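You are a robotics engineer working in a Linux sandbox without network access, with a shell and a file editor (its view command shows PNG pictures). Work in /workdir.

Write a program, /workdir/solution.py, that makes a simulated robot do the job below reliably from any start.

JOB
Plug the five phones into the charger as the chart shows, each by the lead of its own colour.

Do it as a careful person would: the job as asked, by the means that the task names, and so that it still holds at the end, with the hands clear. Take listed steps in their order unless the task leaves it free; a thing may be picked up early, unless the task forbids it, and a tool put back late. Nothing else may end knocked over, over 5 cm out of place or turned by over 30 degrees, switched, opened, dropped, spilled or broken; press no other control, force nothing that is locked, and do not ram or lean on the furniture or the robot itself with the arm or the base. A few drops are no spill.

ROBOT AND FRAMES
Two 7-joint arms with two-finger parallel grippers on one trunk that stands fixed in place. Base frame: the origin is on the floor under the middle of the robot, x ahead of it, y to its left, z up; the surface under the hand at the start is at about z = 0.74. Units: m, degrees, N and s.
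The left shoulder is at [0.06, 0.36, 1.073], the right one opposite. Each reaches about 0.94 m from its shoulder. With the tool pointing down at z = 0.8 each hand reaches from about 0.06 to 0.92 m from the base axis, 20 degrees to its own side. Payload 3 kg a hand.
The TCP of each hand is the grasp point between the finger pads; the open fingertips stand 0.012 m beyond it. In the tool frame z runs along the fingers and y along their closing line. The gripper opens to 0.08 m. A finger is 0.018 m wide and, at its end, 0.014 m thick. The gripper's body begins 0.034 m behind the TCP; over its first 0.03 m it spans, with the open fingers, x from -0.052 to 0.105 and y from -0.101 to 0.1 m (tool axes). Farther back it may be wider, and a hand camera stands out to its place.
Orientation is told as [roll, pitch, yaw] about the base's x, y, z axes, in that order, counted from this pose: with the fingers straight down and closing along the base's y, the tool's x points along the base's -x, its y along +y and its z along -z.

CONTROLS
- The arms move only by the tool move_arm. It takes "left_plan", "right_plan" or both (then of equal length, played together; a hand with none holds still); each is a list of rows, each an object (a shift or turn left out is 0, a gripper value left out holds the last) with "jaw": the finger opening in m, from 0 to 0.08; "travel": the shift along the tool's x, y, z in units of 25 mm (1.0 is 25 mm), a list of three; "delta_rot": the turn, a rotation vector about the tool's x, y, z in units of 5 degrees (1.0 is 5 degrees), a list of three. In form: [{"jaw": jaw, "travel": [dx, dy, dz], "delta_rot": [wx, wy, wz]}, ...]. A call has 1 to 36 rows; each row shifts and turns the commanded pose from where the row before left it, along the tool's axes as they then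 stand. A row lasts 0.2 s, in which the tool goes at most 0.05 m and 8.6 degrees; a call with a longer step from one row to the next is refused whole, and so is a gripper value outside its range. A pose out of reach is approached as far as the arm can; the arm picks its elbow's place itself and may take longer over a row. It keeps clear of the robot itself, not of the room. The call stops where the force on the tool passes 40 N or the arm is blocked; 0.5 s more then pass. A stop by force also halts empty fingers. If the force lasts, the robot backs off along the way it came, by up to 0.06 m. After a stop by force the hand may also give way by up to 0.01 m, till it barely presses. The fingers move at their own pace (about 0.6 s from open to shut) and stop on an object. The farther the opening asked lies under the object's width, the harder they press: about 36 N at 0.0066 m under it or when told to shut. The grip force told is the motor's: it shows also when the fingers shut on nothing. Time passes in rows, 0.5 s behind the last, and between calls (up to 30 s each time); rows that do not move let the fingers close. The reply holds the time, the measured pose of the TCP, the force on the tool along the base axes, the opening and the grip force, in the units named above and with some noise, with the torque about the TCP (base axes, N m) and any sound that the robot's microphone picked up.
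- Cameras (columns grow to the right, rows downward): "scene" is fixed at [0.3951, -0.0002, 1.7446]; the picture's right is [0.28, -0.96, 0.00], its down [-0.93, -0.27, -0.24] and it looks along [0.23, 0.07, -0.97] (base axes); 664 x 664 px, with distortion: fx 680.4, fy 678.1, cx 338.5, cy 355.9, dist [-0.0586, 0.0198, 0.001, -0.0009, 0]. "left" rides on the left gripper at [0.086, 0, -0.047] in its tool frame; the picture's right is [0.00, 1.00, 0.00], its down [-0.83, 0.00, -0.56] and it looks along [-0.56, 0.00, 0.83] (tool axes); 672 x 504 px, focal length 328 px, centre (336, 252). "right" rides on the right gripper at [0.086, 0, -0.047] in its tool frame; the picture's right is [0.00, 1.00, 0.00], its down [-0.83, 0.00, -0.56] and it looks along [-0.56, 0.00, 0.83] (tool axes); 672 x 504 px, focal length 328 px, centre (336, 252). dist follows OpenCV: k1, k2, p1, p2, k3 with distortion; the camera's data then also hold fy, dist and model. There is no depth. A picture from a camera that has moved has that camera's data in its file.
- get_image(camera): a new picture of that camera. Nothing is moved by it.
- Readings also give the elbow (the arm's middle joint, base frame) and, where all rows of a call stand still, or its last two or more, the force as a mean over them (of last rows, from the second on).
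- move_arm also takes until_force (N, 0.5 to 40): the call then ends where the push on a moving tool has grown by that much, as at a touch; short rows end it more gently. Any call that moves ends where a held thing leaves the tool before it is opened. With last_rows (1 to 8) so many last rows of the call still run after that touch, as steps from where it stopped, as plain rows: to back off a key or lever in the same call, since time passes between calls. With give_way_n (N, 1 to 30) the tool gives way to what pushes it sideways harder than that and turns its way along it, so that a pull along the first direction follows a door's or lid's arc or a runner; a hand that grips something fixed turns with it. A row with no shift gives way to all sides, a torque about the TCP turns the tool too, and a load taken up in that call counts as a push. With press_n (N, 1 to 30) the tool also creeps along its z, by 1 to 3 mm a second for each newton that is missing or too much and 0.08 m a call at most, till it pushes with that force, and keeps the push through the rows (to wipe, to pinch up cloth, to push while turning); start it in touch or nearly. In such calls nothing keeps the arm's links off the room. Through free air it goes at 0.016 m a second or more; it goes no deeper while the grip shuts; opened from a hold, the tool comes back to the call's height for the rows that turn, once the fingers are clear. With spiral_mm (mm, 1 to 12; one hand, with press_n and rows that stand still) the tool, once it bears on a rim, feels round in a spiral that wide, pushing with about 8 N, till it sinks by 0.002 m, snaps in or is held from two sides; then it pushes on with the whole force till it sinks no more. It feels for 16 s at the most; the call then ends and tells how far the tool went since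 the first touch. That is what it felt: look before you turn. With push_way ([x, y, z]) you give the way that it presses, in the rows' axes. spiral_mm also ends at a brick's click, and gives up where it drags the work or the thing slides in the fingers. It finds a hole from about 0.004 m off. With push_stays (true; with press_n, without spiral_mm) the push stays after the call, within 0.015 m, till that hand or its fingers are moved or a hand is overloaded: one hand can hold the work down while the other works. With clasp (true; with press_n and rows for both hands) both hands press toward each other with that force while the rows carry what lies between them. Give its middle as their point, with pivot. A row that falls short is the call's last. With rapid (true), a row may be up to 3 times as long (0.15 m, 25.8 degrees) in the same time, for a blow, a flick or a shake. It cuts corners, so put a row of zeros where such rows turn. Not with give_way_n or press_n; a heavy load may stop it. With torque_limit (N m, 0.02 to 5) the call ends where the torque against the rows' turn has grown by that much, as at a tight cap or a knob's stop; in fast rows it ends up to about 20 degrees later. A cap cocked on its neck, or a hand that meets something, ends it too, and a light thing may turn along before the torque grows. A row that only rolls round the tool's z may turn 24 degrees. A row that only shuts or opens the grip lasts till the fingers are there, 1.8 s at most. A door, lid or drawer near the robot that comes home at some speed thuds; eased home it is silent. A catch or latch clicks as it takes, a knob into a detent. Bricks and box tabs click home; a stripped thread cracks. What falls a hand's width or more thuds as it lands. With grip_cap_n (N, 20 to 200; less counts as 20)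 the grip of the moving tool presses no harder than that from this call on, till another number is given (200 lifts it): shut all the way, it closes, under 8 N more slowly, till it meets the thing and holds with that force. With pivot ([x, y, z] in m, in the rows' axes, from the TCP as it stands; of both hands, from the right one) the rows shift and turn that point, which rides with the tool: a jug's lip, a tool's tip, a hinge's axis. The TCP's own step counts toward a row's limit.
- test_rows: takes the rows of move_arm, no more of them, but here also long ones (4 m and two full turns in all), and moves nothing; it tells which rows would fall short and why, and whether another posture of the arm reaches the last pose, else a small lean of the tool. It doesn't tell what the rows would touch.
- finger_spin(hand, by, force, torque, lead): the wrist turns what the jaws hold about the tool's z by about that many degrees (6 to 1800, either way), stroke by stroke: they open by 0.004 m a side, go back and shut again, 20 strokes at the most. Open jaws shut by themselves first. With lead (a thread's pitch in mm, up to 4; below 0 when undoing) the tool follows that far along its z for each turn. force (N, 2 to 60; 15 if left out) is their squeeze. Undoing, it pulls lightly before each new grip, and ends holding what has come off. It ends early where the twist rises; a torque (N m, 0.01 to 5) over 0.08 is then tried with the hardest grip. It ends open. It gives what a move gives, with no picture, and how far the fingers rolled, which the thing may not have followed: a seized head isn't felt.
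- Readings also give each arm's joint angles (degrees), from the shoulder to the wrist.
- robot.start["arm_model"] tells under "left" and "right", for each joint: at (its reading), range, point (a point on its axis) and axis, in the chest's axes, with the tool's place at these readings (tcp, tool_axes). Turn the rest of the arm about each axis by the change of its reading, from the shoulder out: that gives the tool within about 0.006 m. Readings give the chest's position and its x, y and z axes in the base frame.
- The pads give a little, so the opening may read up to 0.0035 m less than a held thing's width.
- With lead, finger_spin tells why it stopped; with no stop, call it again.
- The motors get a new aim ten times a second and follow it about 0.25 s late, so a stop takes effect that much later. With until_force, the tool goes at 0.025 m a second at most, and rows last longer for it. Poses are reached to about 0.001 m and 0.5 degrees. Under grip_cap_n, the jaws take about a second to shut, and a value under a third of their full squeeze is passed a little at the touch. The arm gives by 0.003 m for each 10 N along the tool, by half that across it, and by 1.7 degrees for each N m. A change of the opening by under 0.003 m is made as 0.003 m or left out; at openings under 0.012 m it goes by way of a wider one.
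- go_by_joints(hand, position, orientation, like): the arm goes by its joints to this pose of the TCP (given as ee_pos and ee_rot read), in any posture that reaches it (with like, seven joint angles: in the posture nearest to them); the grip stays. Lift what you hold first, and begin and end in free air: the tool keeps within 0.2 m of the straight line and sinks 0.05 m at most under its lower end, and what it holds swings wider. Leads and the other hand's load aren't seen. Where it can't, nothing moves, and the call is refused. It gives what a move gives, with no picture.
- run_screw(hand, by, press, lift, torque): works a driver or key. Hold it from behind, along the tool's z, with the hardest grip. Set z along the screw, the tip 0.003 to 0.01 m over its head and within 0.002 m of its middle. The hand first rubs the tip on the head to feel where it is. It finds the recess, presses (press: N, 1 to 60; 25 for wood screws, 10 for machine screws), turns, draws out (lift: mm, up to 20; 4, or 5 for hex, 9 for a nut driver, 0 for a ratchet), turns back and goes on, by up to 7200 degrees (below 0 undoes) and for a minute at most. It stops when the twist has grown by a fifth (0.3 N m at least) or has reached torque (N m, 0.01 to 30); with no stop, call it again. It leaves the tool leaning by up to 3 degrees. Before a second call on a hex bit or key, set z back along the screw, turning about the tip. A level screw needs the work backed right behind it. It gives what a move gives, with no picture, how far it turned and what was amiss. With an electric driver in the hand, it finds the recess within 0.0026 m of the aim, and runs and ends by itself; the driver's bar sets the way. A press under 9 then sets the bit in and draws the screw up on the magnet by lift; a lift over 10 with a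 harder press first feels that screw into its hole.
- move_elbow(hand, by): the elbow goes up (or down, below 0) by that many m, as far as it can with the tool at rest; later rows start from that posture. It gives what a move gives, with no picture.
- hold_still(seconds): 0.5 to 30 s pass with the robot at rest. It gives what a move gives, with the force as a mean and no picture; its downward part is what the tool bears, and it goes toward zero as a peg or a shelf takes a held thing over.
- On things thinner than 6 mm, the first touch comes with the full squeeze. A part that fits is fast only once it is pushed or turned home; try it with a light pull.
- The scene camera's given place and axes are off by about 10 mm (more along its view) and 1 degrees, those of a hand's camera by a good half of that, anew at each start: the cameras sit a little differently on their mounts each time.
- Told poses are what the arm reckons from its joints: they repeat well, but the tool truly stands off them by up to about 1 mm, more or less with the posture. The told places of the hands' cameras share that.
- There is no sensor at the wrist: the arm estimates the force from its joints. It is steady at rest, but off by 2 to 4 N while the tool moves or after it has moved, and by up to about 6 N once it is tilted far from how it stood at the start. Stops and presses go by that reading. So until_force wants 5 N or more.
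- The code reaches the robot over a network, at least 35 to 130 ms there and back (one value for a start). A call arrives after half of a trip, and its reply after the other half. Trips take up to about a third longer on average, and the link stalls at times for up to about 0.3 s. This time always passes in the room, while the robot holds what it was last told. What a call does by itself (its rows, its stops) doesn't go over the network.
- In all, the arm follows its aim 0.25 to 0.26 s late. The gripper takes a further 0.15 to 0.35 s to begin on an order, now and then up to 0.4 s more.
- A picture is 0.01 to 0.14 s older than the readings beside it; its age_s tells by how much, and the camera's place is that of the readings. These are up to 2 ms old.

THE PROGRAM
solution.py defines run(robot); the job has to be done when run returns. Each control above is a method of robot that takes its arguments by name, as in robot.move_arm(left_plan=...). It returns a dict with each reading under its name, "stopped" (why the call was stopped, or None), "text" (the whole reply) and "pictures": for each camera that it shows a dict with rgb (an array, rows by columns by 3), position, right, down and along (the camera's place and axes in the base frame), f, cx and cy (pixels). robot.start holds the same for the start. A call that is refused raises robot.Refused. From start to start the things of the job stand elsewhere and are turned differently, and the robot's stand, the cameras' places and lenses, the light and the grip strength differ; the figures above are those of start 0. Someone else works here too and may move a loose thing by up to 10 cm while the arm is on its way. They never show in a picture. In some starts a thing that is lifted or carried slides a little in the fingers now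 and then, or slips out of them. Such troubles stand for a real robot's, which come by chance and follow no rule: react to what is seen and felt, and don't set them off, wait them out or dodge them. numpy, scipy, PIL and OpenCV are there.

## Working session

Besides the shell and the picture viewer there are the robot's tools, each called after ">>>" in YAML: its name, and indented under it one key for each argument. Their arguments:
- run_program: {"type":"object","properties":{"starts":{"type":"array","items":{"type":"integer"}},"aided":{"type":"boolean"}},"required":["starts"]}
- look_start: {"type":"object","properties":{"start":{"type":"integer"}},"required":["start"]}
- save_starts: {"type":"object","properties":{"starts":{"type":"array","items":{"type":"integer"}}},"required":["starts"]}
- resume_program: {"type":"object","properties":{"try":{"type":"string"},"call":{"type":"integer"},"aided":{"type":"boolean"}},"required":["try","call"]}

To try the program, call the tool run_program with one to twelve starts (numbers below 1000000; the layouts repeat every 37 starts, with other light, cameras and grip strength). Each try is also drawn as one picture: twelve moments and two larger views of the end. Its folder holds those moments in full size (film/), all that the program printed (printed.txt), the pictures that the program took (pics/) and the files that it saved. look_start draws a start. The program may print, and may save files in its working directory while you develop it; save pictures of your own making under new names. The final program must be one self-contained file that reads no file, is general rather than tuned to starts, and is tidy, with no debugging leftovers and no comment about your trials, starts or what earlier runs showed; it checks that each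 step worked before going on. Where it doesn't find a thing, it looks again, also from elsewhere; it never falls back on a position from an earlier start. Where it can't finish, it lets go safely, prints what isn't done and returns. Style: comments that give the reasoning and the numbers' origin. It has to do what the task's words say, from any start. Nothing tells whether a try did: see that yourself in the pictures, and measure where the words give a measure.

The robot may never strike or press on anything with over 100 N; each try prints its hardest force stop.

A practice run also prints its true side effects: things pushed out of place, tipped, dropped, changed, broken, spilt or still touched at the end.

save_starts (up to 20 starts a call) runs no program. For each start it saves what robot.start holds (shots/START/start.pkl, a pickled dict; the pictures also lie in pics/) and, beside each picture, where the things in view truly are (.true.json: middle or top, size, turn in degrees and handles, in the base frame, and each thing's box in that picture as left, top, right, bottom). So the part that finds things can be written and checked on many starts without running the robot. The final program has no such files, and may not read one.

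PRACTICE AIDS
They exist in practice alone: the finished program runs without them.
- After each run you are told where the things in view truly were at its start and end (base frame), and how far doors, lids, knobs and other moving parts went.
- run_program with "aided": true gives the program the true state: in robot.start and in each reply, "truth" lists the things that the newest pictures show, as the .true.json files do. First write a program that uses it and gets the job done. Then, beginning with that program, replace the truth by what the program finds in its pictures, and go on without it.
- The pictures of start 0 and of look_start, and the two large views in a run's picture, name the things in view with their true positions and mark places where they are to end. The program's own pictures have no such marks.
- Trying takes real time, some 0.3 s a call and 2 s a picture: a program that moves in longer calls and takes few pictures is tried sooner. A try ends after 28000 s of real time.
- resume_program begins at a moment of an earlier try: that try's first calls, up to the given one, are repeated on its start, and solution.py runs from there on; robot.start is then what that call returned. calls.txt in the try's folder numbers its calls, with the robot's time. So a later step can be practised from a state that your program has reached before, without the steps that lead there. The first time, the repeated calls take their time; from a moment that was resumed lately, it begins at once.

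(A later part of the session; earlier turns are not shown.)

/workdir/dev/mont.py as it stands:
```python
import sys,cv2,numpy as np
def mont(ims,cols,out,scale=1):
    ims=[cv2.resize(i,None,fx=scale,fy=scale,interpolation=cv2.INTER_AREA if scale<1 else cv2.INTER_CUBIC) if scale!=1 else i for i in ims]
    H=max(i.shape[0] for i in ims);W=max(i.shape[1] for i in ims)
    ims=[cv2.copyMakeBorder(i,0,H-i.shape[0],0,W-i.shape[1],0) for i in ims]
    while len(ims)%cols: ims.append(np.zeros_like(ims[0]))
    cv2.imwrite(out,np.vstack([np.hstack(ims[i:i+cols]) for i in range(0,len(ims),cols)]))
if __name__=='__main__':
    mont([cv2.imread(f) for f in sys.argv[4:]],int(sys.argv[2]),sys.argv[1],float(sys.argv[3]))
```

>>> run_program:
  starts: [57,45,94,97,131,166,192,158]
  aided: true

```text
start 57: the program ran to its end; ended at 861 s after 462 calls; force stops 0; side effects: none; picture: runs/054_start57/film.png
truly, at the start (base frame, m): red charging lead middle [0.446, 0.198, 0.743]; red small plug middle [0.55, 0.28, 0.744], turned -56.0 degrees; red large plug middle [0.571, 0.245, 0.745], turned -60.0 degrees; yellow charging lead middle [0.494, 0.155, 0.743]; yellow small plug middle [0.625, 0.175, 0.744], turned -99.0 degrees; yellow large plug middle [0.625, 0.114, 0.745], turned -89.0 degrees; green charging lead middle [0.547, 0.082, 0.743]; green small plug middle [0.679, 0.069, 0.744], turned -105.0 degrees; green large plug middle [0.662, 0.008, 0.744], turned -107.0 degrees; blue charging lead middle [0.52, -0.177, 0.743]; blue small plug middle [0.644, -0.13, 0.744], turned -62.0 degrees; blue large plug middle [0.614, -0.075, 0.744], turned -59.0 degrees; white charging lead middle [0.585, -0.183, 0.743]; white small plug middle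 [0.712, -0.226, 0.744], turned -95.0 degrees; white large plug middle [0.72, -0.163, 0.744], turned -97.0 degrees; boxed battery middle [0.649, 0.51, 0.748], turned -90.0 degrees
truly, at the end (base frame, m): red charging lead middle [0.61, 0.181, 0.758]; red small plug middle [0.726, 0.307, 0.774], turned -90.0 degrees; red large plug middle [0.726, 0.054, 0.774], turned -90.0 degrees; yellow charging lead middle [0.608, 0.108, 0.758]; yellow small plug middle [0.726, 0.223, 0.774], turned -90.0 degrees; yellow large plug middle [0.726, -0.005, 0.775], turned -90.0 degrees; green charging lead middle [0.598, 0.08, 0.756]; green small plug middle [0.726, 0.139, 0.774], turned -90.0 degrees; green large plug middle [0.727, 0.024, 0.774], turned -90.0 degrees; blue charging lead middle [0.6, -0.095, 0.756]; blue small plug middle [0.726, -0.151, 0.774], turned -90.0 degrees; blue large plug middle [0.727, -0.066, 0.774], turned -90.0 degrees; white charging lead middle [0.608, -0.146, 0.758]; white small plug middle [0.726, -0.235, 0.774], turned -90.0 degrees; white large plug middle [0.727, -0.036, 0.774], turned -90.0 degrees; phone body middle [0.527, -0.518, 0.748], turned -90.0 degrees
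All five phones are plugged in as the chart shows.
MB 312 moves 15 {0: 2, 2: 3, 3: 2, 4: 2}

start 45: the program ran to its end; ended at 820 s after 445 calls; force stops 0; side effects: none; picture: runs/054_start45/film.png
truly, at the start (base frame, m): red charging lead middle [0.526, 0.362, 0.742]; red small plug middle [0.658, 0.389, 0.744], turned -92.0 degrees; red large plug middle [0.656, 0.325, 0.744], turned -92.0 degrees; yellow charging lead middle [0.518, 0.197, 0.742]; yellow small plug middle [0.645, 0.244, 0.744], turned -84.0 degrees; yellow large plug middle [0.652, 0.18, 0.744], turned -84.0 degrees; green charging lead middle [0.626, 0.062, 0.743]; green small plug middle [0.73, 0.149, 0.744], turned -64.0 degrees; green large plug middle [0.758, 0.091, 0.744], turned -64.0 degrees; blue charging lead middle [0.63, -0.027, 0.743]; blue small plug middle [0.755, -0.08, 0.744], turned -100.0 degrees; blue large plug middle [0.765, -0.017, 0.744], turned -98.0 degrees; white charging lead middle [0.512, -0.09, 0.743]; white small plug middle [0.647, -0.104, 0.744], turned -83.0 degrees; white large plug middle [0.638, -0.04, 0.745], turned -82.0 degrees; boxed battery middle [0.699, 0.56, 0.748], turned -90.0 degrees
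truly, at the end (base frame, m): red charging lead middle [0.66, 0.231, 0.757]; red small plug middle [0.776, 0.357, 0.774], turned -90.0 degrees; red large plug middle [0.776, 0.104, 0.774], turned -90.0 degrees; yellow charging lead middle [0.657, 0.16, 0.756]; yellow small plug middle [0.776, 0.273, 0.774], turned -90.0 degrees; yellow large plug middle [0.776, 0.044, 0.774], turned -90.0 degrees; green charging lead middle [0.663, 0.087, 0.755]; green small plug middle [0.776, 0.189, 0.774], turned -90.0 degrees; green large plug middle [0.776, 0.074, 0.773], turned -90.0 degrees; blue charging lead middle [0.651, -0.041, 0.755]; blue small plug middle [0.776, -0.101, 0.774], turned -90.0 degrees; blue large plug middle [0.776, -0.015, 0.774], turned -90.0 degrees; white charging lead middle [0.653, -0.085, 0.756]; white small plug middle [0.776, -0.185, 0.774], turned -90.0 degrees; white large plug middle [0.776, 0.014, 0.774], turned -90.0 degrees; phone body middle [0.577, -0.468, 0.748], turned -90.0 degrees
All five phones are plugged in as the chart shows.
MB 312 moves 13 {2: 2, 4: 3}

start 94: the program ran to its end; ended at 892 s after 494 calls; force stops 0; side effects: none; picture: runs/054_start94/film.png
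truly, at the start (base frame, m): red charging lead middle [0.446, 0.198, 0.743]; red small plug middle [0.55, 0.28, 0.744], turned -56.0 degrees; red large plug middle [0.571, 0.245, 0.745], turned -60.0 degrees; yellow charging lead middle [0.494, 0.155, 0.743]; yellow small plug middle [0.625, 0.175, 0.744], turned -99.0 degrees; yellow large plug middle [0.626, 0.114, 0.745], turned -89.0 degrees; green charging lead middle [0.547, 0.082, 0.743]; green small plug middle [0.679, 0.069, 0.744], turned -106.0 degrees; green large plug middle [0.662, 0.008, 0.744], turned -107.0 degrees; blue charging lead middle [0.52, -0.177, 0.743]; blue small plug middle [0.644, -0.13, 0.744], turned -62.0 degrees; blue large plug middle [0.614, -0.075, 0.744], turned -59.0 degrees; white charging lead middle [0.585, -0.183, 0.743]; white small plug middle [0.712, -0.227, 0.744], turned -95.0 degrees; white large plug middle [0.72, -0.163, 0.744], turned -97.0 degrees; boxed battery middle [0.649, 0.51, 0.748], turned -90.0 degrees
truly, at the end (base frame, m): red charging lead middle [0.611, 0.181, 0.758]; red small plug middle [0.726, 0.307, 0.774], turned -90.0 degrees; red large plug middle [0.727, 0.054, 0.774], turned -90.0 degrees; yellow charging lead middle [0.608, 0.109, 0.756]; yellow small plug middle [0.726, 0.223, 0.774], turned -90.0 degrees; yellow large plug middle [0.727, -0.006, 0.774], turned -90.0 degrees; green charging lead middle [0.605, 0.057, 0.754]; green small plug middle [0.726, 0.139, 0.774], turned -90.0 degrees; green large plug middle [0.726, 0.024, 0.773], turned -90.0 degrees; blue charging lead middle [0.599, -0.095, 0.756]; blue small plug middle [0.726, -0.151, 0.774], turned -90.0 degrees; blue large plug middle [0.726, -0.066, 0.774],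 turned -90.0 degrees; white charging lead middle [0.61, -0.146, 0.759]; white small plug middle [0.726, -0.235, 0.774], turned -90.0 degrees; white large plug middle [0.727, -0.036, 0.774], turned -90.0 degrees; phone body middle [0.527, -0.518, 0.748], turned -90.0 degrees
The large white plug did not go in, and has to be taken anew.
All five phones are plugged in as the chart shows.
MB 312 moves 15 {0: 2, 2: 3, 3: 3}

start 97: the program ran to its end; ended at 1006 s after 550 calls; force stops 0; side effects: none; picture: runs/054_start97/film.png
truly, at the start (base frame, m): red charging lead middle [0.44, 0.186, 0.742]; red small plug middle [0.573, 0.161, 0.744], turned -114.0 degrees; red large plug middle [0.547, 0.102, 0.744], turned -114.0 degrees; yellow charging lead middle [0.402, -0.032, 0.742]; yellow small plug middle [0.529, 0.017, 0.744], turned -83.0 degrees; yellow large plug middle [0.537, -0.047, 0.744], turned -83.0 degrees; green charging lead middle [0.53, -0.121, 0.743]; green small plug middle [0.619, -0.019, 0.744], turned -55.0 degrees; green large plug middle [0.657, -0.071, 0.744], turned -55.0 degrees; blue charging lead middle [0.5, -0.174, 0.743]; blue small plug middle [0.635, -0.181, 0.744], turned -79.0 degrees; blue large plug middle [0.623, -0.118, 0.745], turned -79.0 degrees; white charging lead middle [0.491, -0.422, 0.742]; white small plug middle [0.625, -0.403, 0.744], turned -68.0 degrees; white large plug middle [0.602, -0.344, 0.744], turned -68.0 degrees; boxed battery middle [0.599, 0.36, 0.748], turned -90.0 degrees
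truly, at the end (base frame, m): red charging lead middle [0.561, 0.031, 0.758]; red small plug middle [0.676, 0.157, 0.774], turned -90.0 degrees; red large plug middle [0.677, -0.096, 0.774], turned -90.0 degrees; yellow charging lead middle [0.563, -0.064, 0.755]; yellow small plug middle [0.676, 0.073, 0.774], turned -90.0 degrees; yellow large plug middle [0.677, -0.156, 0.774], turned -90.0 degrees; green charging lead middle [0.549, -0.078, 0.755]; green small plug middle [0.676, -0.011, 0.774], turned -90.0 degrees; green large plug middle [0.677, -0.126, 0.774], turned -90.0 degrees; blue charging lead middle [0.564, -0.213, 0.757]; blue small plug middle [0.676, -0.301, 0.774], turned -90.0 degrees; blue large plug middle [0.677, -0.216, 0.774], turned -90.0 degrees; white charging lead middle [0.575, -0.242, 0.762]; white small plug middle [0.676, -0.385, 0.774], turned -90.0 degrees; white large plug middle [0.677, -0.186, 0.774], turned -90.0 degrees; brown box right front ear middle [0.463, 0.482, 0.741], turned to -0.0 degrees (shut 90.0, open 0.0)
truly, parts that move: brown box right front ear turns from 90 (shut) to 0 (open) degrees: -0 at the start, -0 to -0 on the way, -0 at the end
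The large yellow plug has come out again.
All five phones are plugged in as the chart shows.
MB 312 moves 19 {1: 4, 2: 5, 4: 3}

start 131: the program ran to its end; ended at 854 s after 463 calls; force stops 0; side effects: none; picture: runs/054_start131/film.png
truly, at the start (base frame, m): red charging lead middle [0.446, 0.198, 0.743]; red small plug middle [0.55, 0.28, 0.744], turned -56.0 degrees; red large plug middle [0.571, 0.245, 0.745], turned -60.0 degrees; yellow charging lead middle [0.494, 0.155, 0.743]; yellow small plug middle [0.625, 0.175, 0.744], turned -99.0 degrees; yellow large plug middle [0.625, 0.114, 0.745], turned -89.0 degrees; green charging lead middle [0.547, 0.082, 0.743]; green small plug middle [0.679, 0.069, 0.744], turned -105.0 degrees; green large plug middle [0.662, 0.008, 0.744], turned -107.0 degrees; blue charging lead middle [0.52, -0.177, 0.743]; blue small plug middle [0.644, -0.13, 0.744], turned -62.0 degrees; blue large plug middle [0.614, -0.075, 0.744], turned -59.0 degrees; white charging lead middle [0.585, -0.183, 0.743]; white small plug middle [0.712, -0.226, 0.744], turned -95.0 degrees; white large plug middle [0.72, -0.163, 0.744], turned -97.0 degrees; phone body middle [0.527, -0.518, 0.748], turned -90.0 degrees
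truly, at the end (base frame, m): red charging lead middle [0.61, 0.181, 0.759]; red small plug middle [0.726, 0.307, 0.774], turned -90.0 degrees; red large plug middle [0.726, 0.054, 0.775], turned -91.0 degrees; yellow charging lead middle [0.608, 0.109, 0.756]; yellow small plug middle [0.726, 0.223, 0.774], turned -90.0 degrees; yellow large plug middle [0.727, -0.006, 0.774], turned -90.0 degrees; green charging lead middle [0.597, 0.081, 0.755]; green small plug middle [0.726, 0.139, 0.774], turned -90.0 degrees; green large plug middle [0.726, 0.024, 0.774], turned -90.0 degrees; blue charging lead middle [0.599, -0.097, 0.756]; blue small plug middle [0.726, -0.151, 0.774], turned -90.0 degrees; blue large plug middle [0.727, -0.066, 0.774], turned -90.0 degrees; white charging lead middle [0.61, -0.148, 0.758]; white small plug middle [0.726, -0.235, 0.774], turned -90.0 degrees; white large plug middle [0.726, -0.036, 0.774], turned -90.0 degrees; phone body middle [0.527, -0.518, 0.748], turned -90.0 degrees
All five phones are plugged in as the chart shows.
MB 312 moves 14 {0: 2, 2: 3, 3: 2}

start 166: the program ran to its end; ended at 2683 s after 1495 calls; force stops 0; side effects: none; picture: runs/054_start166/film.png
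truly, at the start (base frame, m): red charging lead middle [0.604, 0.229, 0.742]; red small plug middle [0.721, 0.298, 0.744], turned -73.0 degrees; red large plug middle [0.74, 0.237, 0.744], turned -73.0 degrees; yellow charging lead middle [0.527, 0.061, 0.743]; yellow small plug middle [0.62, 0.159, 0.744], turned -57.0 degrees; yellow large plug middle [0.654, 0.106, 0.745], turned -57.0 degrees; green charging lead middle [0.602, 0.122, 0.744]; green small plug middle [0.731, 0.084, 0.744], turned -126.0 degrees; green large plug middle [0.692, 0.033, 0.744], turned -126.0 degrees; blue charging lead middle [0.612, 0.029, 0.743]; blue small plug middle [0.701, -0.072, 0.744], turned -125.0 degrees; blue large plug middle [0.738, -0.02, 0.744], turned -125.0 degrees; white charging lead middle [0.567, -0.259, 0.742]; white small plug middle [0.702, -0.276, 0.744], turned -84.0 degrees; white large plug middle [0.695, -0.213, 0.744], turned -84.0 degrees; phone body middle [0.577, -0.518, 0.748], turned -90.0 degrees
truly, at the end (base frame, m): red charging lead middle [0.712, 0.116, 0.768]; red small plug middle [0.774, 0.303, 0.774], turned -69.0 degrees; red large plug middle [0.776, 0.055, 0.774], turned -95.0 degrees; yellow charging lead middle [0.67, 0.107, 0.76]; yellow small plug middle [0.776, 0.223, 0.774], turned -90.0 degrees; yellow large plug middle [0.776, -0.006, 0.774], turned -90.0 degrees; green charging lead middle [0.704, 0.012, 0.766]; green small plug middle [0.708, 0.145, 0.747], turned -87.0 degrees; green large plug middle [0.774, 0.027, 0.774], turned -102.0 degrees; blue charging lead middle [0.628, -0.107, 0.752]; blue small plug middle [0.776, -0.151, 0.774], turned -90.0 degrees; blue large plug middle [0.643, -0.074, 0.751],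 turned -121.0 degrees; white charging lead middle [0.653, -0.139, 0.754]; white large plug middle [0.774, -0.037, 0.773], turned -82.0 degrees; phone body middle [0.577, -0.518, 0.748], turned -90.0 degrees; phone screen middle [0.669, -0.518, 0.751], turned -90.0 degrees
truly, parts that move: brown box right front ear turns from 90 (shut) to 0 (open) degrees: -0 at the start, -0 to -0 on the way, -0 at the end; brown box right side turns from 90 (shut) to 0 (open) degrees: 0 at the start, 0 to 0 on the way, 0 at the end
The fingers did not get hold of the large yellow plug.
The fingers did not get hold of the large yellow plug.
The fingers did not get hold of the large blue plug.
The large red plug has come out again.
The small green plug has come out again.
The fingers did not get hold of the small green plug.
The fingers did not get hold of the small green plug.
The fingers did not get hold of the small green plug.
The fingers did not get hold of the small green plug.
The fingers did not get hold of the small green plug.
The fingers did not get hold of the small green plug.
The fingers did not get hold of the small green plug.
The fingers did not get hold of the small green plug.
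The fingers did not get hold of the large blue plug.
The fingers did not get hold of the large blue plug.
The fingers did not get hold of the large blue plug.
The fingers did not get hold of the small green plug.
The fingers did not get hold of the small green plug.
The fingers did not get hold of the large blue plug.
The fingers did not get hold of the large blue plug.
The fingers did not get hold of the large blue plug.
The fingers did not get hold of the small green plug.
The fingers did not get hold of the small green plug.
The fingers did not get hold of the small green plug.
The fingers did not get hold of the large blue plug.
The fingers did not get hold of the large blue plug.
Not done: no loose plug can be seen and taken. Plugs that are not in: blue large, green small.
MB 312 moves 78 {0: 5, 1: 3, 2: 17, 4: 24, 7: 24}

start 192: the program ran to its end; ended at 903 s after 485 calls; force stops 1, the hardest at 40 N; side effects: none; picture: runs/054_start192/film.png
truly, at the start (base frame, m): red charging lead middle [0.549, 0.193, 0.742]; red small plug middle [0.683, 0.174, 0.744], turned -112.0 degrees; red large plug middle [0.66, 0.115, 0.744], turned -112.0 degrees; yellow charging lead middle [0.484, 0.044, 0.742]; yellow small plug middle [0.62, 0.041, 0.744], turned -105.0 degrees; yellow large plug middle [0.604, -0.021, 0.744], turned -105.0 degrees; green charging lead middle [0.533, -0.203, 0.743]; green small plug middle [0.63, -0.102, 0.744], turned -58.0 degrees; green large plug middle [0.656, -0.159, 0.744], turned -58.0 degrees; blue charging lead middle [0.545, -0.28, 0.743]; blue small plug middle [0.678, -0.27, 0.744], turned -77.0 degrees; blue large plug middle [0.662, -0.208, 0.744], turned -70.0 degrees; white charging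 lead middle [0.542, -0.409, 0.742]; white small plug middle [0.673, -0.373, 0.744], turned -61.0 degrees; white large plug middle [0.642, -0.317, 0.744], turned -61.0 degrees; boxed battery middle [0.649, 0.36, 0.748], turned -90.0 degrees
truly, at the end (base frame, m): red charging lead middle [0.61, 0.03, 0.757]; red small plug middle [0.726, 0.157, 0.774], turned -90.0 degrees; red large plug middle [0.726, -0.095, 0.774], turned -90.0 degrees; yellow charging lead middle [0.607, -0.041, 0.756]; yellow small plug middle [0.726, 0.073, 0.774], turned -90.0 degrees; yellow large plug middle [0.727, -0.156, 0.774], turned -90.0 degrees; green charging lead middle [0.615, -0.117, 0.756]; green small plug middle [0.726, -0.011, 0.774], turned -90.0 degrees; green large plug middle [0.726, -0.126, 0.774], turned -90.0 degrees; blue charging lead middle [0.598, -0.247, 0.755]; blue small plug middle [0.726, -0.301, 0.774], turned -90.0 degrees; blue large plug middle [0.727, -0.216, 0.774], turned -90.0 degrees; white charging lead middle [0.603, -0.284, 0.756]; white small plug middle [0.726, -0.385, 0.774], turned -90.0 degrees; white large plug middle [0.726, -0.186, 0.773], turned -90.0 degrees; brown box right front ear middle [0.513, 0.482, 0.741], turned to -0.0 degrees (shut 90.0, open 0.0)
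truly, parts that move: brown box right side turns from 90 (shut) to 0 (open) degrees: 0 at the start, 0 to 0 on the way, 0 at the end; brown box right front ear turns from 90 (shut) to 0 (open) degrees: -0 at the start, -0 to -0 on the way, -0 at the end
The small red plug did not go in, and has to be taken anew.
All five phones are plugged in as the chart shows.
MB 312 moves 16 {2: 3, 3: 2, 4: 3, 5: 2}

start 158: the program ran to its end; ended at 1006 s after 515 calls; force stops 0; side effects: none; picture: runs/054_start158/film.png
truly, at the start (base frame, m): red charging lead middle [0.526, 0.146, 0.742]; red small plug middle [0.649, 0.204, 0.744], turned -78.0 degrees; red large plug middle [0.662, 0.141, 0.744], turned -78.0 degrees; yellow charging lead middle [0.446, -0.046, 0.742]; yellow small plug middle [0.581, -0.037, 0.744], turned -100.0 degrees; yellow large plug middle [0.57, -0.101, 0.744], turned -100.0 degrees; green charging lead middle [0.491, -0.146, 0.742]; green small plug middle [0.628, -0.107, 0.744], turned -83.0 degrees; green large plug middle [0.617, -0.167, 0.744], turned -88.0 degrees; blue charging lead middle [0.558, -0.194, 0.745]; blue small plug middle [0.626, -0.089, 0.75], turned -26.0 degrees; blue large plug middle [0.693, -0.186, 0.744], turned -88.0 degrees; white charging lead middle [0.585, -0.292, 0.743]; white small plug middle [0.678, -0.391, 0.744], turned -123.0 degrees; white large plug middle [0.713, -0.337, 0.744], turned -121.0 degrees; boxed battery middle [0.649, 0.36, 0.748], turned -90.0 degrees
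truly, at the end (base frame, m): red charging lead middle [0.611, 0.03, 0.756]; red small plug middle [0.726, 0.157, 0.774], turned -90.0 degrees; red large plug middle [0.727, -0.096, 0.774], turned -90.0 degrees; yellow charging lead middle [0.607, -0.038, 0.757]; yellow small plug middle [0.726, 0.073, 0.774], turned -90.0 degrees; yellow large plug middle [0.727, -0.156, 0.774], turned -90.0 degrees; green charging lead middle [0.599, -0.068, 0.753]; green small plug middle [0.726, -0.011, 0.774], turned -90.0 degrees; green large plug middle [0.726, -0.126, 0.774], turned -90.0 degrees; blue charging lead middle [0.598, -0.27, 0.754]; blue small plug middle [0.726, -0.301, 0.774], turned -90.0 degrees; blue large plug middle [0.726, -0.216, 0.774], turned -90.0 degrees; white charging lead middle [0.603, -0.286, 0.758]; white small plug middle [0.726, -0.385, 0.774], turned -90.0 degrees; white large plug middle [0.727, -0.186, 0.774], turned -90.0 degrees; boxed battery middle [0.649, 0.36, 0.748], turned -90.0 degrees
truly, parts that move: brown box right side turns from 90 (shut) to 0 (open) degrees: 0 at the start, 0 to 0 on the way, 0 at the end; brown box right lid wing turns from 90 (shut) to 0 (open) degrees: 0 at the start, 0 to 0 on the way, 0 at the end
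All five phones are plugged in as the chart shows.
MB 312 moves 18 {1: 3, 2: 4, 3: 2, 8: 3}
```

```bash
cd /workdir; cd dev; python3 t20.py 054 | cut -c1-230; cd ..; grep -c VETO runs/054*/log.txt; grep -h "probe lifted\|probe failed" runs/054*/log.txt | awk '{print $2,$4}' | sort | uniq -c; grep -B8 -A3 "VETO\|STOP" runs/054_start{94,192,97,158}/log.txt | cut -c1-220
```

```text
('large', 0, False, True, True) 15
('large', 1, True, False, False) 1
('large', 1, True, False, True) 3
('large', 1, True, True, True) 16
('large', 2, True, True, True) 7
('small', 0, False, False, False) 1
('small', 0, False, True, True) 39
('small', 0, True, True, True) 1
054_start131 10 white large 1 0.0 4.4 0.3 yaw 115.0 0.84 (0,0,0)no5/1 (0,0,2)no5/1 (0,0,-2)no0/-3 (0,1.5,0)no0/-1 (0,-1.5,0)OK9/1
054_start192 0 red small 0 -10.0 1.2 0.0 yaw -20.75 0.96 (0,0,0)no12/-0
054_start45 11 white large 1 -10.0 4.4 0.1 yaw 67.75 0.88 (0,0,0)no1/2 (0,0,2)no0/2 (0,0,-2)no0/-2 (0,1.5,0)OK9/1
054_start94 11 white large 1 0.0 4.4 0.3 yaw 114.5 0.78 (0,0,0)no5/1
054_start94 12 white large 1 -10.0 4.4 0.25 yaw 66.0 0.8 (0,0,0)no7/0 (0,0,2)no5/2 (0,0,-2)no1/-2 (0,1.5,0)no1/-0 (0,-1.5,0)OK10/-0
[[ 6.57   -0.5463 -1.74  ]
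 [ 7.629  -0.288  -0.627 ]
 [ 8.78    0.22   -0.015 ]
 [ 9.809   0.433   0.398 ]
 [11.2043  0.7252  0.7919]]
runs/054_start131/log.txt:0
runs/054_start158/log.txt:0
runs/054_start166/log.txt:0
runs/054_start192/log.txt:0
runs/054_start45/log.txt:0
runs/054_start57/log.txt:0
runs/054_start94/log.txt:1
runs/054_start97/log.txt:0
      1 failed 85
      1 failed 90
      1 lifted 84
      2 lifted 85
      2 lifted 86
      1 lifted 87
      4 lifted 89
     15 lifted 90
      1 lifted 91
      1 lifted 92
      1 lifted 95
runs/054_start94/log.txt-  near large [-0.106 -0.022] 114.5 0.78 pitch 15
runs/054_start94/log.txt-  probe table tilt 83 yaw 23.0 rel [ -30.44  -27.25 -110.1 ] ft 13 z 4.4 F [-0. -2.  2.]
runs/054_start94/log.txt-  grasp True [-0.104 -0.025] 0.0 0 4.4 0.017 0.3
runs/054_start94/log.txt-  down [0.38 0.   0.99] None
runs/054_start94/log.txt-  gap 0.0158
runs/054_start94/log.txt-  levelled [1.28 0.7  0.59] 0.0158
runs/054_start94/log.txt-  probe lifted tilt 84 yaw 24.0 rel [ -1.69   3.6  -12.8 ] ft 12 z 46.4 F [ 1. -1. -1.]
runs/054_start94/log.txt-  pushed 0 0 0 [4.57 0.35 0.64] False
runs/054_start94/log.txt:  VETO
runs/054_start94/log.txt-  probe failed tilt 85 yaw -90.0 rel [  4.9   -0.11 -12.2 ] ft 11 z 36.4 F [-1. -0. -2.]
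runs/054_start94/log.txt-  put down at [-0.103 -0.001] 25.0
runs/054_start94/log.txt-  carried [-0.481 -0.249] None
--
runs/054_start192/log.txt-== survey 0 [] t 73
runs/054_start192/log.txt-red small [-0.055  0.331] -21.5 left True 0.013 0.0
runs/054_start192/log.txt-  near large [-0.079  0.272] -21.5 0.97 pitch 15
runs/054_start192/log.txt-  near small [-0.055  0.331] -20.75 0.96 pitch 15
runs/054_start192/log.txt-  grasp True [-0.058  0.333] 0.0 -10 1.2 0.013 0.0
runs/054_start192/log.txt-  down [ 0.104 -0.334  0.248] None
runs/054_start192/log.txt:  STOP stopped in row 1 (left hand): the force on the tool passed its limit at 40 N (the readings [-0.06   0.333  0.015]
runs/054_start192/log.txt-  gap 0.0122
runs/054_start192/log.txt-  pushed 0 0 0 [12.16  0.06 -0.32] False
runs/054_start192/log.txt-  probe failed tilt 90 yaw -112.0 rel [-31.91  16.98 -38.4 ] ft 8 z 5.2 F [ 0.  1. -0.]
```

```bash
cd /workdir; python3 dev/lg.py -q runs/054_start166 | head -50 | cut -c1-260; python3 dev/lg.py -q runs/039_start166 | head -30 | cut -c1-260
```

```text
054_start166: rS | wS | bS | #3 rL -47,241,16 L WAIT [probe table tilt 90 yaw -73.0 rel [ -32.8    -8.89 -111.2 ] ft 9 z 3.6 F [-1.  1.  2.]] MOVE p-10 ->-118,268,25 [carried [ 0.78 -0.75] None] | #4 rL -86,253,2 L WAIT [probe table tilt 90 yaw -87.0 rel [-3.4
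039_start166: rS | wS | bS | #3 rL -48,240,16 L WAIT MOVE p-10 ->-118,268,25 [carried [ 0.141 -0.078] None] | yS | gS | #6 bL -45,-13,-46 L cord MOVEcord@-62,6 p-18 c0.7 gap1.9 ->-136,1,-28 [carried [-0.483  0.141] None] | wL | #8 bL -111,-10,-36 L MOVE p-10 t
```

```bash
cd /workdir; python3 dev/lg.py -q runs/054_start166 | tr '|' '\n' | sed 's/\[probe[^]]*\] ft [0-9]* z [0-9.]* F \[[^]]*\]\]//g' | head -46 | cut -c1-200; echo; python3 dev/lg.py -q runs/039_start166 | tr '|' '\n' | head -30 | cut -c1-200; python3 dev/mont.py v/a.png 4 0.45 runs/054_start166/map{00,03,04,05,06,07,08,09,10,11,12,13,14,15,16,17}.png
```

```text
054_start166: rS 
 wS 
 bS 
 #3 rL -47,241,16 L WAIT  MOVE p-10 ->-118,268,25 [carried [ 0.78 -0.75] None] 
 #4 rL -86,253,2 L WAIT  MOVE p-10 ->-138,269,2 [carried [ 0.053 -0.016] None] 
 #5 yS -166,164,33 L D p-10 high [levelled [ 2.02  0.32 -0.76] 0.0117]  OK6 
 gS 
 #7 bL -38,-13,-46 L cord  MOVEcord@-55,5 p-25 c0.7 gap1.9 ->-73,78,-28 [carried [0.7  0.14] None] 
 #8 wL -92,-206,-3 R  D p-10 OK9 
 #9 gL -84,50,-24 L WAIT  MOVE p-10 high [levelled [1.15 0.07 0.64] 0.0158] ->-118,119,1 [carried [-0.386  0.023] None] 
 #10 bL -89,167,32 L WAIT  MOVE p-10 high c0.4 [levelled [ 0.61 -0.05  0.74] 0.0158] ->-175,-11,-12 [carried [ 0.152 -0.166] None] 
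 #11 bL -182,-4,-39 L [spread 0.0221] nearl0.71 nearl0.55  
 #12 yL -179,32,68 L cord  MOVEcord@-233,51 p0 c1.4 gap2.4 ->-180,104,-85 [carried [-0.68 -0.48] None] 
 #13 bL -156,23,-72 R [spread 0.0213] nearl0.69 nearl0.65 nearl0.63  
 #14 bL -156,23,-74 L [spread 0.0222] nearl0.69 nearl0.52 nearl0.64  
 #15 yL -134,68,36 R [spread 0.0213] nearl0.67 nearl0.65  MOVEcord@-220,84 p0 c1.3 gap2.9 ->-201,106,-62 [carried [-0.079  0.277] None] 
 #16 gL -72,107,16 L WAIT  MOVE p-10 ->-168,118,25 [carried [0.73 0.96] None] 
 #17 yL -186,96,76 L WAIT cord nearl0.66  MOVEcord@-243,94 p0 c1.2 gap1.6 ->-219,112,86 [carried [-0.566  0.36 ] None] 
 #18 yL -181,103,72 L WAIT cord nearl0.68  MOVEcord@-234,87 p0 c1.1 gap2.5 ->-191,128,-86 [carried [-0.64 -0.57] None] 
 #19 yL -165,142,93 L WAIT nearl0.74  MOVEcord@-213,116 p0 c1.2 gap0.0 
 #20 yL -165,142,93 L WAIT nearl0.75  MOVEcord@-218,127 p0 c1.2 gap0.0 
 #21 gL -149,177,50 L  D p-10 OK9 
 #22 rL -117,247,-20 L [spread 0.0215]  D p-10 high [levelled [ 1.51 -0.15 -0.36] 0.0158]  OK8 
 #23 yL -107,69,68 L [spread 0.0208]  MOVEcord@-175,50 p0 c1.1 gap2.1 ->-141,117,-67 [carried [ 0.83 -0.55] None] 
 #24 yL -84,81,42 L cord nearl0.78  MOVEcord@-164,76 p0 c1.1 gap1.6 ->-127,141,-69 [carried [-0.171 -0.459] None] 
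 #25 bL -107,82,36 L cord nearl0.78  MOVEcord@-169,31 p0 c0.9 gap1.8 ->-196,-39,39 [carried [ 0.23  -0.116] None] 
 #26 yL -121,59,75 L [spread 0.021]  MOVEcord@-181,60 p0 c1.2 gap2.4 ->-145,126,-68 [carried [ 0.13  -0.341] None] 
 #27 bL -100,25,-144 L cord nearl0.64  
 #28 bL -99,26,-144 L cord nearl0.63  
 #29 bL -99,24,-138 R cord nearl0.62  
 #30 yL -80,92,37 L cord  MOVEcord@-160,85 p0 c1.1 gap1.9 ->-133,155,-61 [carried [-0.346  0.411] None] 
 #31 bL -101,46,-144 L cord nearl0.79  
 #32 yL -68,117,38 L [spread 0.0211]  MOVE p-25 high c0.3 [levelled [1.63 0.23 0.86] 0.0156] ->-105,-1,-8 [carried [2.74 1.15] None] 
 #33 bL -93,28,-96 L cord nearl0.55  MOVEcord@-113,70 p0 c1.1 gap0.0 
 #34 bL -86,25,-126 R cord  MOVEcord@-199,-4 p0 c1.6 gap2.2 ->-196,-79,42 [carried [-0.71 -0.5 ] None] 
 #35 yL -102,35,2 L WAIT nearl0.72  MOVE p-10 high c2.0 [levelled [ 2.4  -0.01 -4.56] 0.0163] ->-130,-20,-16 [POP] [carried [-0.41  -0.221] None] [not plugged red large] [not plugged green small] 
 #36 rL -49,26,-12 L WAIT cord  MOVEcord@-79,29 p0 c0.5 gap1.8 ->-115,57,-7 [carried [ 0.117 -0.474] None] 
 #37 gS -38,119,37 L WAIT cord MOVEcord@-68,98 p-18 c0.6 gap2.7 ->-126,114,34 [carried [ 0.159 -0.25 ] None] 
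 #38 gS -96,143,47 L D p-10 gap13.0 
 #39 rL -113,60,-3 L [spread 0.0219]  D p-10 high t10 c0.5 [levelled [ 1.49 -1.04 -0.26] 0.0158]  OK6 
 #40 gS -99,149,60 L D p-10 c1.0 gap13.3 
 #41 gS -95,147,53 L MOVE p-10 c0.2 gap12.9 
 #42 gS -95,147,52 L cord MOVEcord@-111,130 p0 c0.5 gap1.6 ->-123,102,56 [carried [-0.183 -0.071] None] 
 #43 gS -103,129,57 L D p-10 c1.0 gap13.2 
 #44 gS -103,129,57 L MOVEcord@-118,110 p0 c0.5 gap1.6 ->-127,82,60 [carried [-0.236  0.448] None] 
 #45 gS -100,124,63 L nears0.76 D p-10 gap7.0 

039_start166: rS 
 wS 
 bS 
 #3 rL -48,240,16 L WAIT MOVE p-10 ->-118,268,25 [carried [ 0.141 -0.078] None] 
 yS 
 gS 
 #6 bL -45,-13,-46 L cord MOVEcord@-62,6 p-18 c0.7 gap1.9 ->-136,1,-28 [carried [-0.483  0.141] None] 
 wL 
 #8 bL -111,-10,-36 L MOVE p-10 t10 c0.3 ->-145,-2,-25 [carried [0.82 0.05] None] 
 rL 
 #10 bL -143,5,-28 R D p-10 high t10 c0.4 no3 (0,0,2)no6 (8,0,1.3)OK9 
 #11 yL -46,-33,10 R WAIT cord nearl0.76 MOVEcord@-138,-22 p0 c1.0 gap2.4 ->-198,22,-66 [carried [ 0.484 -0.472] None] 
 #12 gL -112,7,-48 L cord nearl0.66 MOVEcord@-135,30 p0 c0.7 gap1.6 ->-185,85,-37 [carried [-0.025  0.026] None] 
 #13 gL -150,51,-49 L D p-10 high no1 (0,0,2)OK10 
 #14 yL -107,-10,4 L cord MOVEcord@-193,5 p0 c1.0 gap2.4 ->-171,44,-69 [carried [ 0.078 -0.005] None] 
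 #15 yL -95,1,-3 R [spread 0.0206] D p-10 high c0.4 OK9 
 #16 9:1 8:1 4:5 3:5 2:5 1:6 0:6 7:0 6:-0 5:-0 
 #17
```

View /workdir/v/a.png

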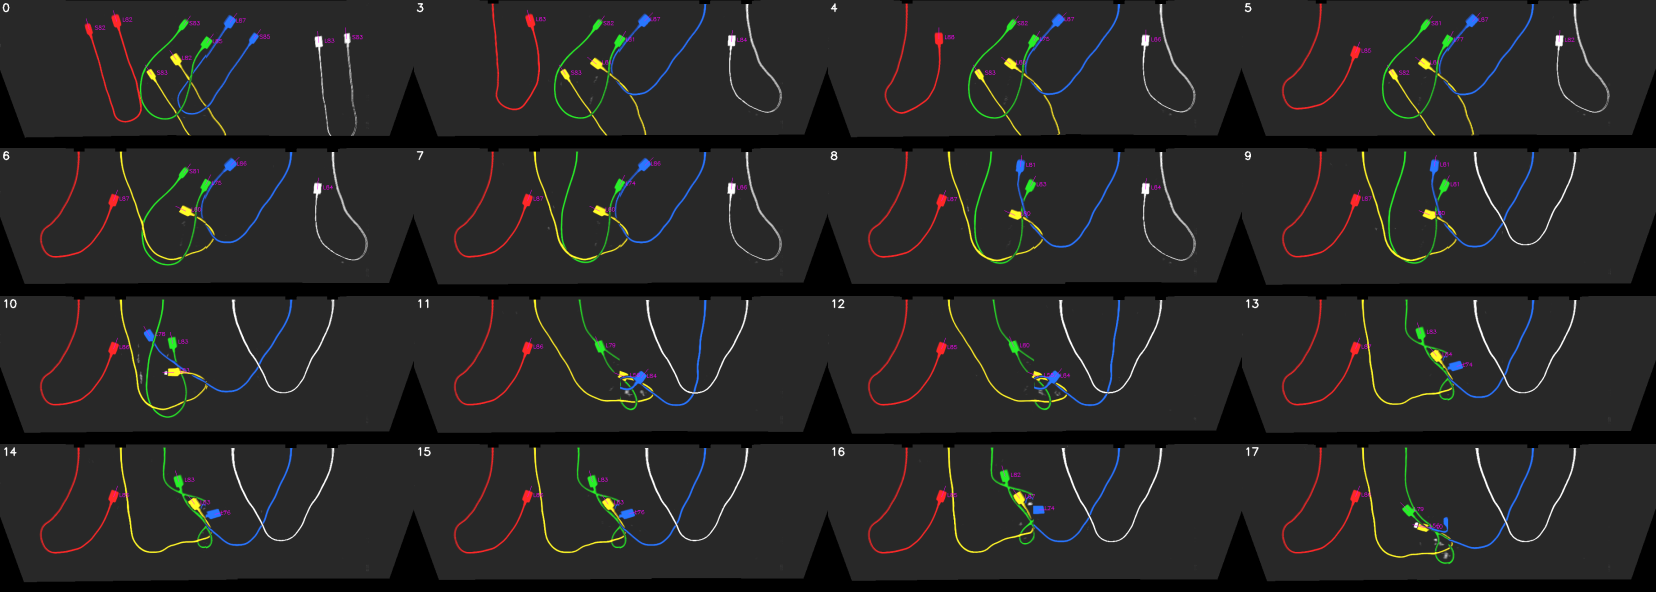

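```bash
cd /workdir; for f in runs/054*/log.txt; do python3 - $f <<'E'
import sys,re
for b in open(sys.argv[1]).read().split('== survey')[1:]:
    if 'probe lifted' in b:
        L=b.split('\n'); g=lambda k:next((l for l in L if k in l),'')
        print(sys.argv[1][5:17],L[0].split()[0],L[0].split()[-1],L[1].split()[:2],g('probe table').split()[3:4],g('probe lifted').split()[3:4],g('grasp').split(']')[1],g('down').strip(),g('levelled').strip(),b.count('pushed'))
E
done; grep -n "" runs/054_start94/calls.txt | sed -n 1,3p; awk '{print}' runs/054_start94/calls.txt | grep -n "press_n" | cut -c1-150
```

```text
054_start131 10 459 ['white', 'large'] ['83'] ['86']  0.0 0 4.4 0.017 0.3 down [ 0.076  0.347 -0.408] None levelled [ 1.18  1.35 -1.21] 0.0162 5
054_start131 12 583 ['yellow', 'large'] ['90'] ['90']  0.0 -10 4.4 0.017 0.1 down [ 0.213 -0.057  0.416] None levelled [2.21 1.14 0.12] 0.016 1
054_start131 13 639 ['red', 'large'] ['90'] ['90']  0.0 -10 4.4 0.017 0.1 down [ 0.14  -0.571  0.428] None levelled [ 1.24 -0.67  0.23] 0.016 1
054_start158 10 475 ['white', 'large'] ['90'] ['90']  0.0 -10 4.4 0.017 0.1 down [-0.159  0.142  0.175] None levelled [ 1.44  0.54 -0.33] 0.016 1
054_start158 15 687 ['green', 'large'] ['86'] ['89']  0.0 -10 4.4 0.017 0.1 down [ 0.67 -0.03 -0.53] None levelled [ 1.07 -0.03 -2.13] 0.016 1
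054_start158 17 785 ['yellow', 'large'] ['88'] ['90']  0.0 -10 4.4 0.017 0.1 down [0.388 0.184 0.375] None levelled [ 1.09  0.08 -0.43] 0.016 1
054_start166 5 255 ['yellow', 'small'] [] ['90']  0.0 -10 4.4 0.013 0.0668 down [ 0.523  0.224 -0.461] None levelled [ 2.02  0.32 -0.76] 0.0117 1
054_start166 22 833 ['red', 'large'] ['90'] ['90']  0.0 -10 4.4 0.017 0.1 down [ 0.106  0.252 -0.161] None levelled [ 1.51 -0.15 -0.36] 0.0158 1
054_start166 39 1346 ['red', 'large'] ['86'] ['86']  10.0 -10 4.4 0.017 0.45 down [-0.308 -0.441  0.139] None levelled [ 1.49 -1.04 -0.26] 0.0158 1
054_start166 76 2570 ['yellow', 'large'] ['90'] ['95']  0.0 -10 4.4 0.017 1.36 down [-0.078 -0.14   0.   ] None levelled [0.92 0.56 0.1 ] 0.0158 1
054_start192 12 546 ['blue', 'large'] ['90'] ['90']  0.0 -10 4.4 0.017 0.1 down [-0.518  0.445  0.177] None levelled [ 1.38  1.55 -0.12] 0.016 1
054_start192 13 600 ['yellow', 'large'] ['90'] ['90']  0.0 -10 4.4 0.017 0.1 down [ 0.588 -0.081  0.377] None levelled [0.99 0.32 0.08] 0.016 1
054_start192 14 654 ['red', 'large'] ['90'] ['92']  0.0 -10 4.4 0.017 0.1 down [-0.5981 -0.0699 -0.923 ] None levelled [ 0.7   0.63 -0.92] 0.016 1
054_start45/ 8 383 ['yellow', 'large'] ['90'] ['90']  0.0 -10 4.4 0.017 0.1 down [-0.143 -0.108  0.206] None levelled [ 1.46 -0.11 -0.19] 0.0156 1
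054_start45/ 9 438 ['red', 'large'] ['90'] ['90']  0.0 -10 4.4 0.017 0.1 down [-0.187  0.202  0.306] None levelled [ 1.61 -0.   -0.09] 0.0156 1
054_start45/ 11 528 ['white', 'large'] ['84'] ['85']  0.0 -10 4.4 0.017 0.1 down [-0.242  0.173  0.206] None levelled [ 1.16  0.17 -0.29] 0.0156 4
054_start45/ 12 603 ['blue', 'large'] ['86'] ['87']  0.0 -10 4.4 0.017 0.11 down [-0.564 -0.102  0.242] None levelled [ 1.44  0.1  -0.96] 0.0156 1
054_start57/ 11 493 ['white', 'large'] ['84'] ['89']  0.0 -10 4.4 0.017 0.1 down [-0.294 -0.397 -0.091] None levelled [ 1.31  1.   -2.39] 0.0158 1
054_start57/ 13 591 ['yellow', 'large'] ['90'] ['91']  0.0 -10 4.4 0.017 0.1 down [-0.43  1.05  0.41] None levelled [1.18 1.84 0.01] 0.0158 1
054_start57/ 14 645 ['red', 'large'] ['90'] ['90']  0.0 -10 4.4 0.017 0.1 down [ 0.129  0.068 -0.082] None levelled [ 1.13 -0.03 -0.08] 0.0158 1
054_start94/ 11 483 ['white', 'large'] ['83'] ['84']  0.0 0 4.4 0.017 0.3 down [0.38 0.   0.99] None levelled [1.28 0.7  0.59] 0.0158 1
054_start94/ 12 553 ['white', 'large'] ['85'] ['85']  -10.0 -10 4.4 0.017 0.25 down [-0.453 -0.093 -0.283] None levelled [ 1.65  1.8  -0.48] 0.0158 5
054_start94/ 13 632 ['yellow', 'large'] ['90'] ['90']  0.0 -10 4.4 0.017 0.29 down [0.33 0.05 0.92] None levelled [1.03 0.25 0.22] 0.0158 1
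054_start94/ 14 683 ['red', 'large'] ['90'] ['90']  0.0 -10 4.4 0.017 0.1 down [ 0.11   0.139 -0.236] None levelled [ 1.21 -0.46 -0.44] 0.0158 1
054_start97/ 9 424 ['yellow', 'large'] ['87'] ['89']  0.0 -10 4.4 0.017 0.1 down [-0.257  0.078  0.396] None levelled [ 0.74  0.28 -1.1 ] 0.0158 1
054_start97/ 16 688 ['blue', 'large'] ['90'] ['90']  0.0 -10 4.4 0.017 0.1 down [ 0.061 -0.258  0.296] None levelled [ 0.86 -0.06  0.3 ] 0.0158 1
054_start97/ 17 742 ['yellow', 'large'] ['90'] ['90']  0.0 -10 4.4 0.017 0.1 down [-0.519  0.083 -0.004] None levelled [ 1.18  0.58 -0.3 ] 0.0158 1
054_start97/ 18 795 ['green', 'large'] ['85'] ['89']  0.0 -10 4.4 0.017 0.1 down [ 0.216 -0.422  0.296] None levelled [ 1.02 -0.22 -1.8 ] 0.0158 1
1:1 1.6 s move_arm
2:2 3.9 s move_arm
3:3 6.5 s move_arm
```

```bash
cd /workdir; sed -n 60,231p dev/src/f_table.py
```

```text
        x, y, _ = np.moveaxis(self.ground, -1, 0)
        hidden = behind_fingers(view, points) | ((x > -MM) & (y > RACK_RIGHT) & (y < RACK_LEFT))
        for z in PORT_Z + np.array([-4, 4]) * MM:
            x, y, _ = np.moveaxis(view.on_level(view.project(points), z), -1, 0)
            for socket in seated:
                hidden |= (x > -0.028) & (abs(y - SOCKETS[socket, 1]) < 0.011)
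        return view.sees(points) & ~hidden

    def layers(self, view, shown):
        rgb = balanced(view, self.ground[shown][::7])
        tint = tints(rgb)
        foot, cord, top = (view.project(self.ground + z * MM * UP) for z in (2.0, 3.5, 7.5))
        # A body fills its footprint from foot to top; asking for both takes away the
        # sides that a slanting view shows.
        bodies = np.minimum(lookup(tint, foot), lookup(tint, top))
        return (np.dstack([bodies, self.whiteness(lookup(rgb, top), shown)]),
                np.dstack([lookup(tint, cord), self.whiteness(lookup(rgb, cord), shown)]))

    def whiteness(self, rgb, shown):
        """The top of a white lead is a quarter brighter than the bare table round it."""
        pale = rgb.min(axis=2)
        grey = shown & (pale > 0.82 * rgb.max(axis=2))
        bare = grey & (pale > 0.3)
        sigma = 9 * MM / self.cell
        for tolerance in (0.25, 0.1, 0.06):
            weight = bare.astype(np.float32)
            ratio = pale * (blur(weight, sigma) + 0.02) / (blur(weight * pale, sigma) + 0.02)
            bare = grey & (abs(ratio - 1) < tolerance)
        return np.clip((ratio - 1.05) / 0.09, 0, 1) * grey

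    def at(self, layer, points):
        return lookup(layer, (points[..., 1::-1] - self.low[::-1]) / self.cell)

    def best_fit(self, colour, kind, layers, places, yaws):
        """The plug that fits best among these places and headings; one in full view scores 0.9."""
        body, cord, may_be_body, may_be_cord = layers
        length, width = (size / 2 / MM for size in SHAPES[kind][:2])
        along, across = (1 - length, length - 1), (1.5 - width, width - 1.5)
        parts = [(0.3, may_be_body, patch(along, across, 4)),
                 (0.35, may_be_body, both_sides(patch(along, (width - 2, width - 0.6), 2.5))),
                 (-0.35, body, both_sides(patch(along, (width + 0.6, width + 2), 2.5))),
                 (0.15, may_be_body, patch((length - 2, length - 0.6), across, 2)),
                 (-0.2, body, patch((length + 0.6, length + 2), across, 2)),
                 # The cord leaves at the back, between two shoulders, and not in front.
                 (-0.15, body, both_sides(patch((-length - 3, -length - 1), (4, width), 2))),
                 (0.2, may_be_cord, patch((-length - 22, -length - 4), (-0.5, 0.5), 3)),
                 (-0.2, cord, patch((length + 10, length + 20), (-0.5, 0.5), 3))]
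        turns = Rotation.from_euler("z", yaws, degrees=True).as_matrix().transpose(0, 2, 1)
        scores = sum(weight * self.at(layer, places[:, None, None] + points @ turns).mean(axis=2)
                     for weight, layer, points in parts)
        # The best fits lie on a small plateau; its middle is the plug's place.
        i, j = np.unravel_index(scores.argmax(), scores.shape)
        rows, cols = np.nonzero(scores > scores[i, j] - 0.01)
        near = abs(wrap(yaws[cols] - yaws[j])) < 15
        yaw = yaws[j] + wrap(yaws[cols[near]] - yaws[j]).mean()
        return Plug(colour, kind, Frame(places[rows[near]].mean(axis=0), wrap(yaw)), scores[i, j])

    def plugs(self, colour, kinds):
        """What looks like a plug of this colour and one of these kinds, the likeliest first."""
        body, cord = self.bodies[colour], self.cords[colour]
        # Under another lead, or out of view, there may be a plug or not.
        unknown = 0.55 * np.maximum(self.others[colour], 1 - self.seen)
        layers = body, cord, np.maximum(body, unknown), np.maximum(cord, unknown)
        # A cord is too thin to fill more than 0.4 of this blur.
        bulk = blur(body, 4 * MM / self.cell)
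        found = []
        for _ in range(6):
            peak = np.unravel_index(bulk.argmax(), bulk.shape)
            if bulk[peak] < 0.45:
                break
            centre = self.ground[peak]
            bulk[np.linalg.norm(self.ground - centre, axis=2) < 12 * MM] = 0
            fits = []
            for kind in kinds:
                fit = self.best_fit(colour, kind, layers, centre + patch((-7.5, 7.5), (-7.5, 7.5)),
                                    np.arange(-180.0, 180, 10))
                places = fit.frame.world(patch((-2, 2), (-1.5, 1.5), 0.5))
                fits.append(self.best_fit(colour, kind, layers, places,
                                          fit.frame.yaw + np.arange(-9.0, 9.1, 1.5)))
            found.append(max(fits, key=lambda plug: plug.score))
        kept = []
        for plug in sorted(found, key=lambda plug: -plug.score):
            if all(distance(plug.frame, other.frame) > 12 * MM for other in kept):
                kept.append(plug)
        return kept

    def trace(self, colour, starts):
        """Frames on the cord of this colour, STEP apart, from one of the frames in starts
        backward as far as it is seen. Many ways are tried side by side, so that the cord
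        is found again behind a crossing."""
        seen = np.clip(2 * blur(self.cords[colour], 1.5 * MM / self.cell), 0, 1.5)
        # A step on the cord gains up to 0.8, a hidden one loses 0.2, one on bare table 0.7.
        gain = np.maximum(seen - 0.7, 0.5 * np.maximum(self.others[colour], 1 - self.seen) - 0.7)
        # 36 degrees in a step is a bend of 10 mm radius, the tightest that a cord takes.
        turns = np.arange(-36.0, 36.1, 6)
        paths = np.array([[[*start.origin[:2], start.yaw]] for start in starts])
        scores, best = np.zeros(len(paths)), (0.0, paths[0])
        for _ in range(round(LEAD / STEP)):
            yaws = paths[:, -1, 2:] + turns
            ways = np.stack([np.cos(np.radians(yaws)), np.sin(np.radians(yaws))], axis=-1)
            places = paths[:, -1:, :2] - STEP * ways
            # A stretch that was passed before does not count again.
            passed = np.linalg.norm(places[:, :, None] - paths[:, None, :-2, :2], axis=-1) <= 5 * MM
            gained = np.where(passed.any(axis=-1), -0.7, self.at(gain, places))
            new = (scores[:, None] + gained - (turns / 36) ** 2).ravel()
            ends = np.dstack([places, yaws]).reshape(-1, 3)
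            # Of the ways that end alike, within 2 mm and 12 degrees, the best one goes on.
            order = np.argsort(-new)
            _, firsts = np.unique(ends[order] // [2 * MM, 2 * MM, 12], axis=0, return_index=True)
            keep = order[np.sort(firsts)[:80]]
            paths, scores = np.hstack([paths[keep // len(turns)], ends[keep, None]]), new[keep]
            best = max(best, (scores[0], paths[0]), key=lambda entry: entry[0])
            if scores[0] < best[0] - 5:
                break
        path = best[1]
        yaws = (path[1:, 2] + np.r_[path[2:, 2], path[-1, 2]][:len(path) - 1]) / 2
        return [Frame([x, y, 0], wrap(yaw)) for (x, y, _), yaw in zip(path[1:], yaws)]

    def follow_cord(self, plug):
        """The frames on a plug's cord; they point to the plug."""
        if plug not in self.followed:
            self.followed[plug] = self.trace(plug.colour, [sleeve(plug)])
        return self.followed[plug]

    def far_end(self, colour, kind, starts):
        """A stand-in for a plug that cannot be made out: the end of its cord, followed from
        the lead's other end. None if much of the cord is not seen either."""
        frames = self.trace(colour, starts)
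        if len(frames) * STEP > LEAD - 0.14:
            return Plug(colour, kind, Frame(frames[-1].origin, wrap(frames[-1].yaw + 180)), 0.0)
        return None

    def passes_under(self, plug, colour):
        """The first frame at which the plug's cord passes under the lead of this colour; None
        if there is none within 0.12 m of the plug."""
        for frame in self.follow_cord(plug)[:17]:
            points = frame.world(patch((-2, 2), (0, 0), 2))
            if np.any(self.at(self.cords[colour], points) > self.at(self.cords[plug.colour], points) + 0.3):
                return frame
        return None

    def untwisted(self, plug, other):
        """Where to lay a plug whose cord goes over that of a nearby one, and then back under
        it. None if their cords are not twisted in that way."""
        if plug.colour == other.colour or distance(plug.frame, other.frame) > 0.06:
            return None
        over, under = self.passes_under(other, plug.colour), self.passes_under(plug, other.colour)
        if not (over and under and distance(over, plug.frame) < distance(under, plug.frame)):
            return None
        # It belongs on the side where its cord comes out from under the other one; 50 mm off,
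        # there is room for a finger between them.
        above = min(self.follow_cord(other), key=lambda frame: distance(frame, under))
        return Frame(other.frame.world([0, np.copysign(0.05, wrap(under.yaw - above.yaw)), 0]))

    def in_the_way(self, plug, length):
        """Where anything lies but this plug and that length of its cord."""
        mine = np.zeros(self.seen.shape, np.uint8)
        cord = [frame.origin for frame in self.follow_cord(plug)[:round(length / STEP)]]
        # A slanting view smears a plug to 28 mm across, and its cord to 12.
        for line, width in ((plug.frame.world([[-0.01, 0, 0], [0.01, 0, 0]]), 28 * MM),
                            (np.array([plug.frame.origin] + cord), 12 * MM)):
            cells = np.int32((line[:, 1::-1] - self.low[::-1]) / self.cell)
            cv2.polylines(mine, [cells], False, 1, round(width / self.cell))
        return np.maximum(self.others[plug.colour], self.cords[plug.colour] * (1 - mine))

    def area(self, layer, frame, along, across):
        """The area (mm2) that the layer covers of a rectangle in this frame, given by
        its limits along and its half width, in mm."""
        covered = self.at(layer, frame.world(patch(along, (-across, across)))) > 0.5
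        return covered.mean() * (along[1] - along[0]) * 2 * across
```

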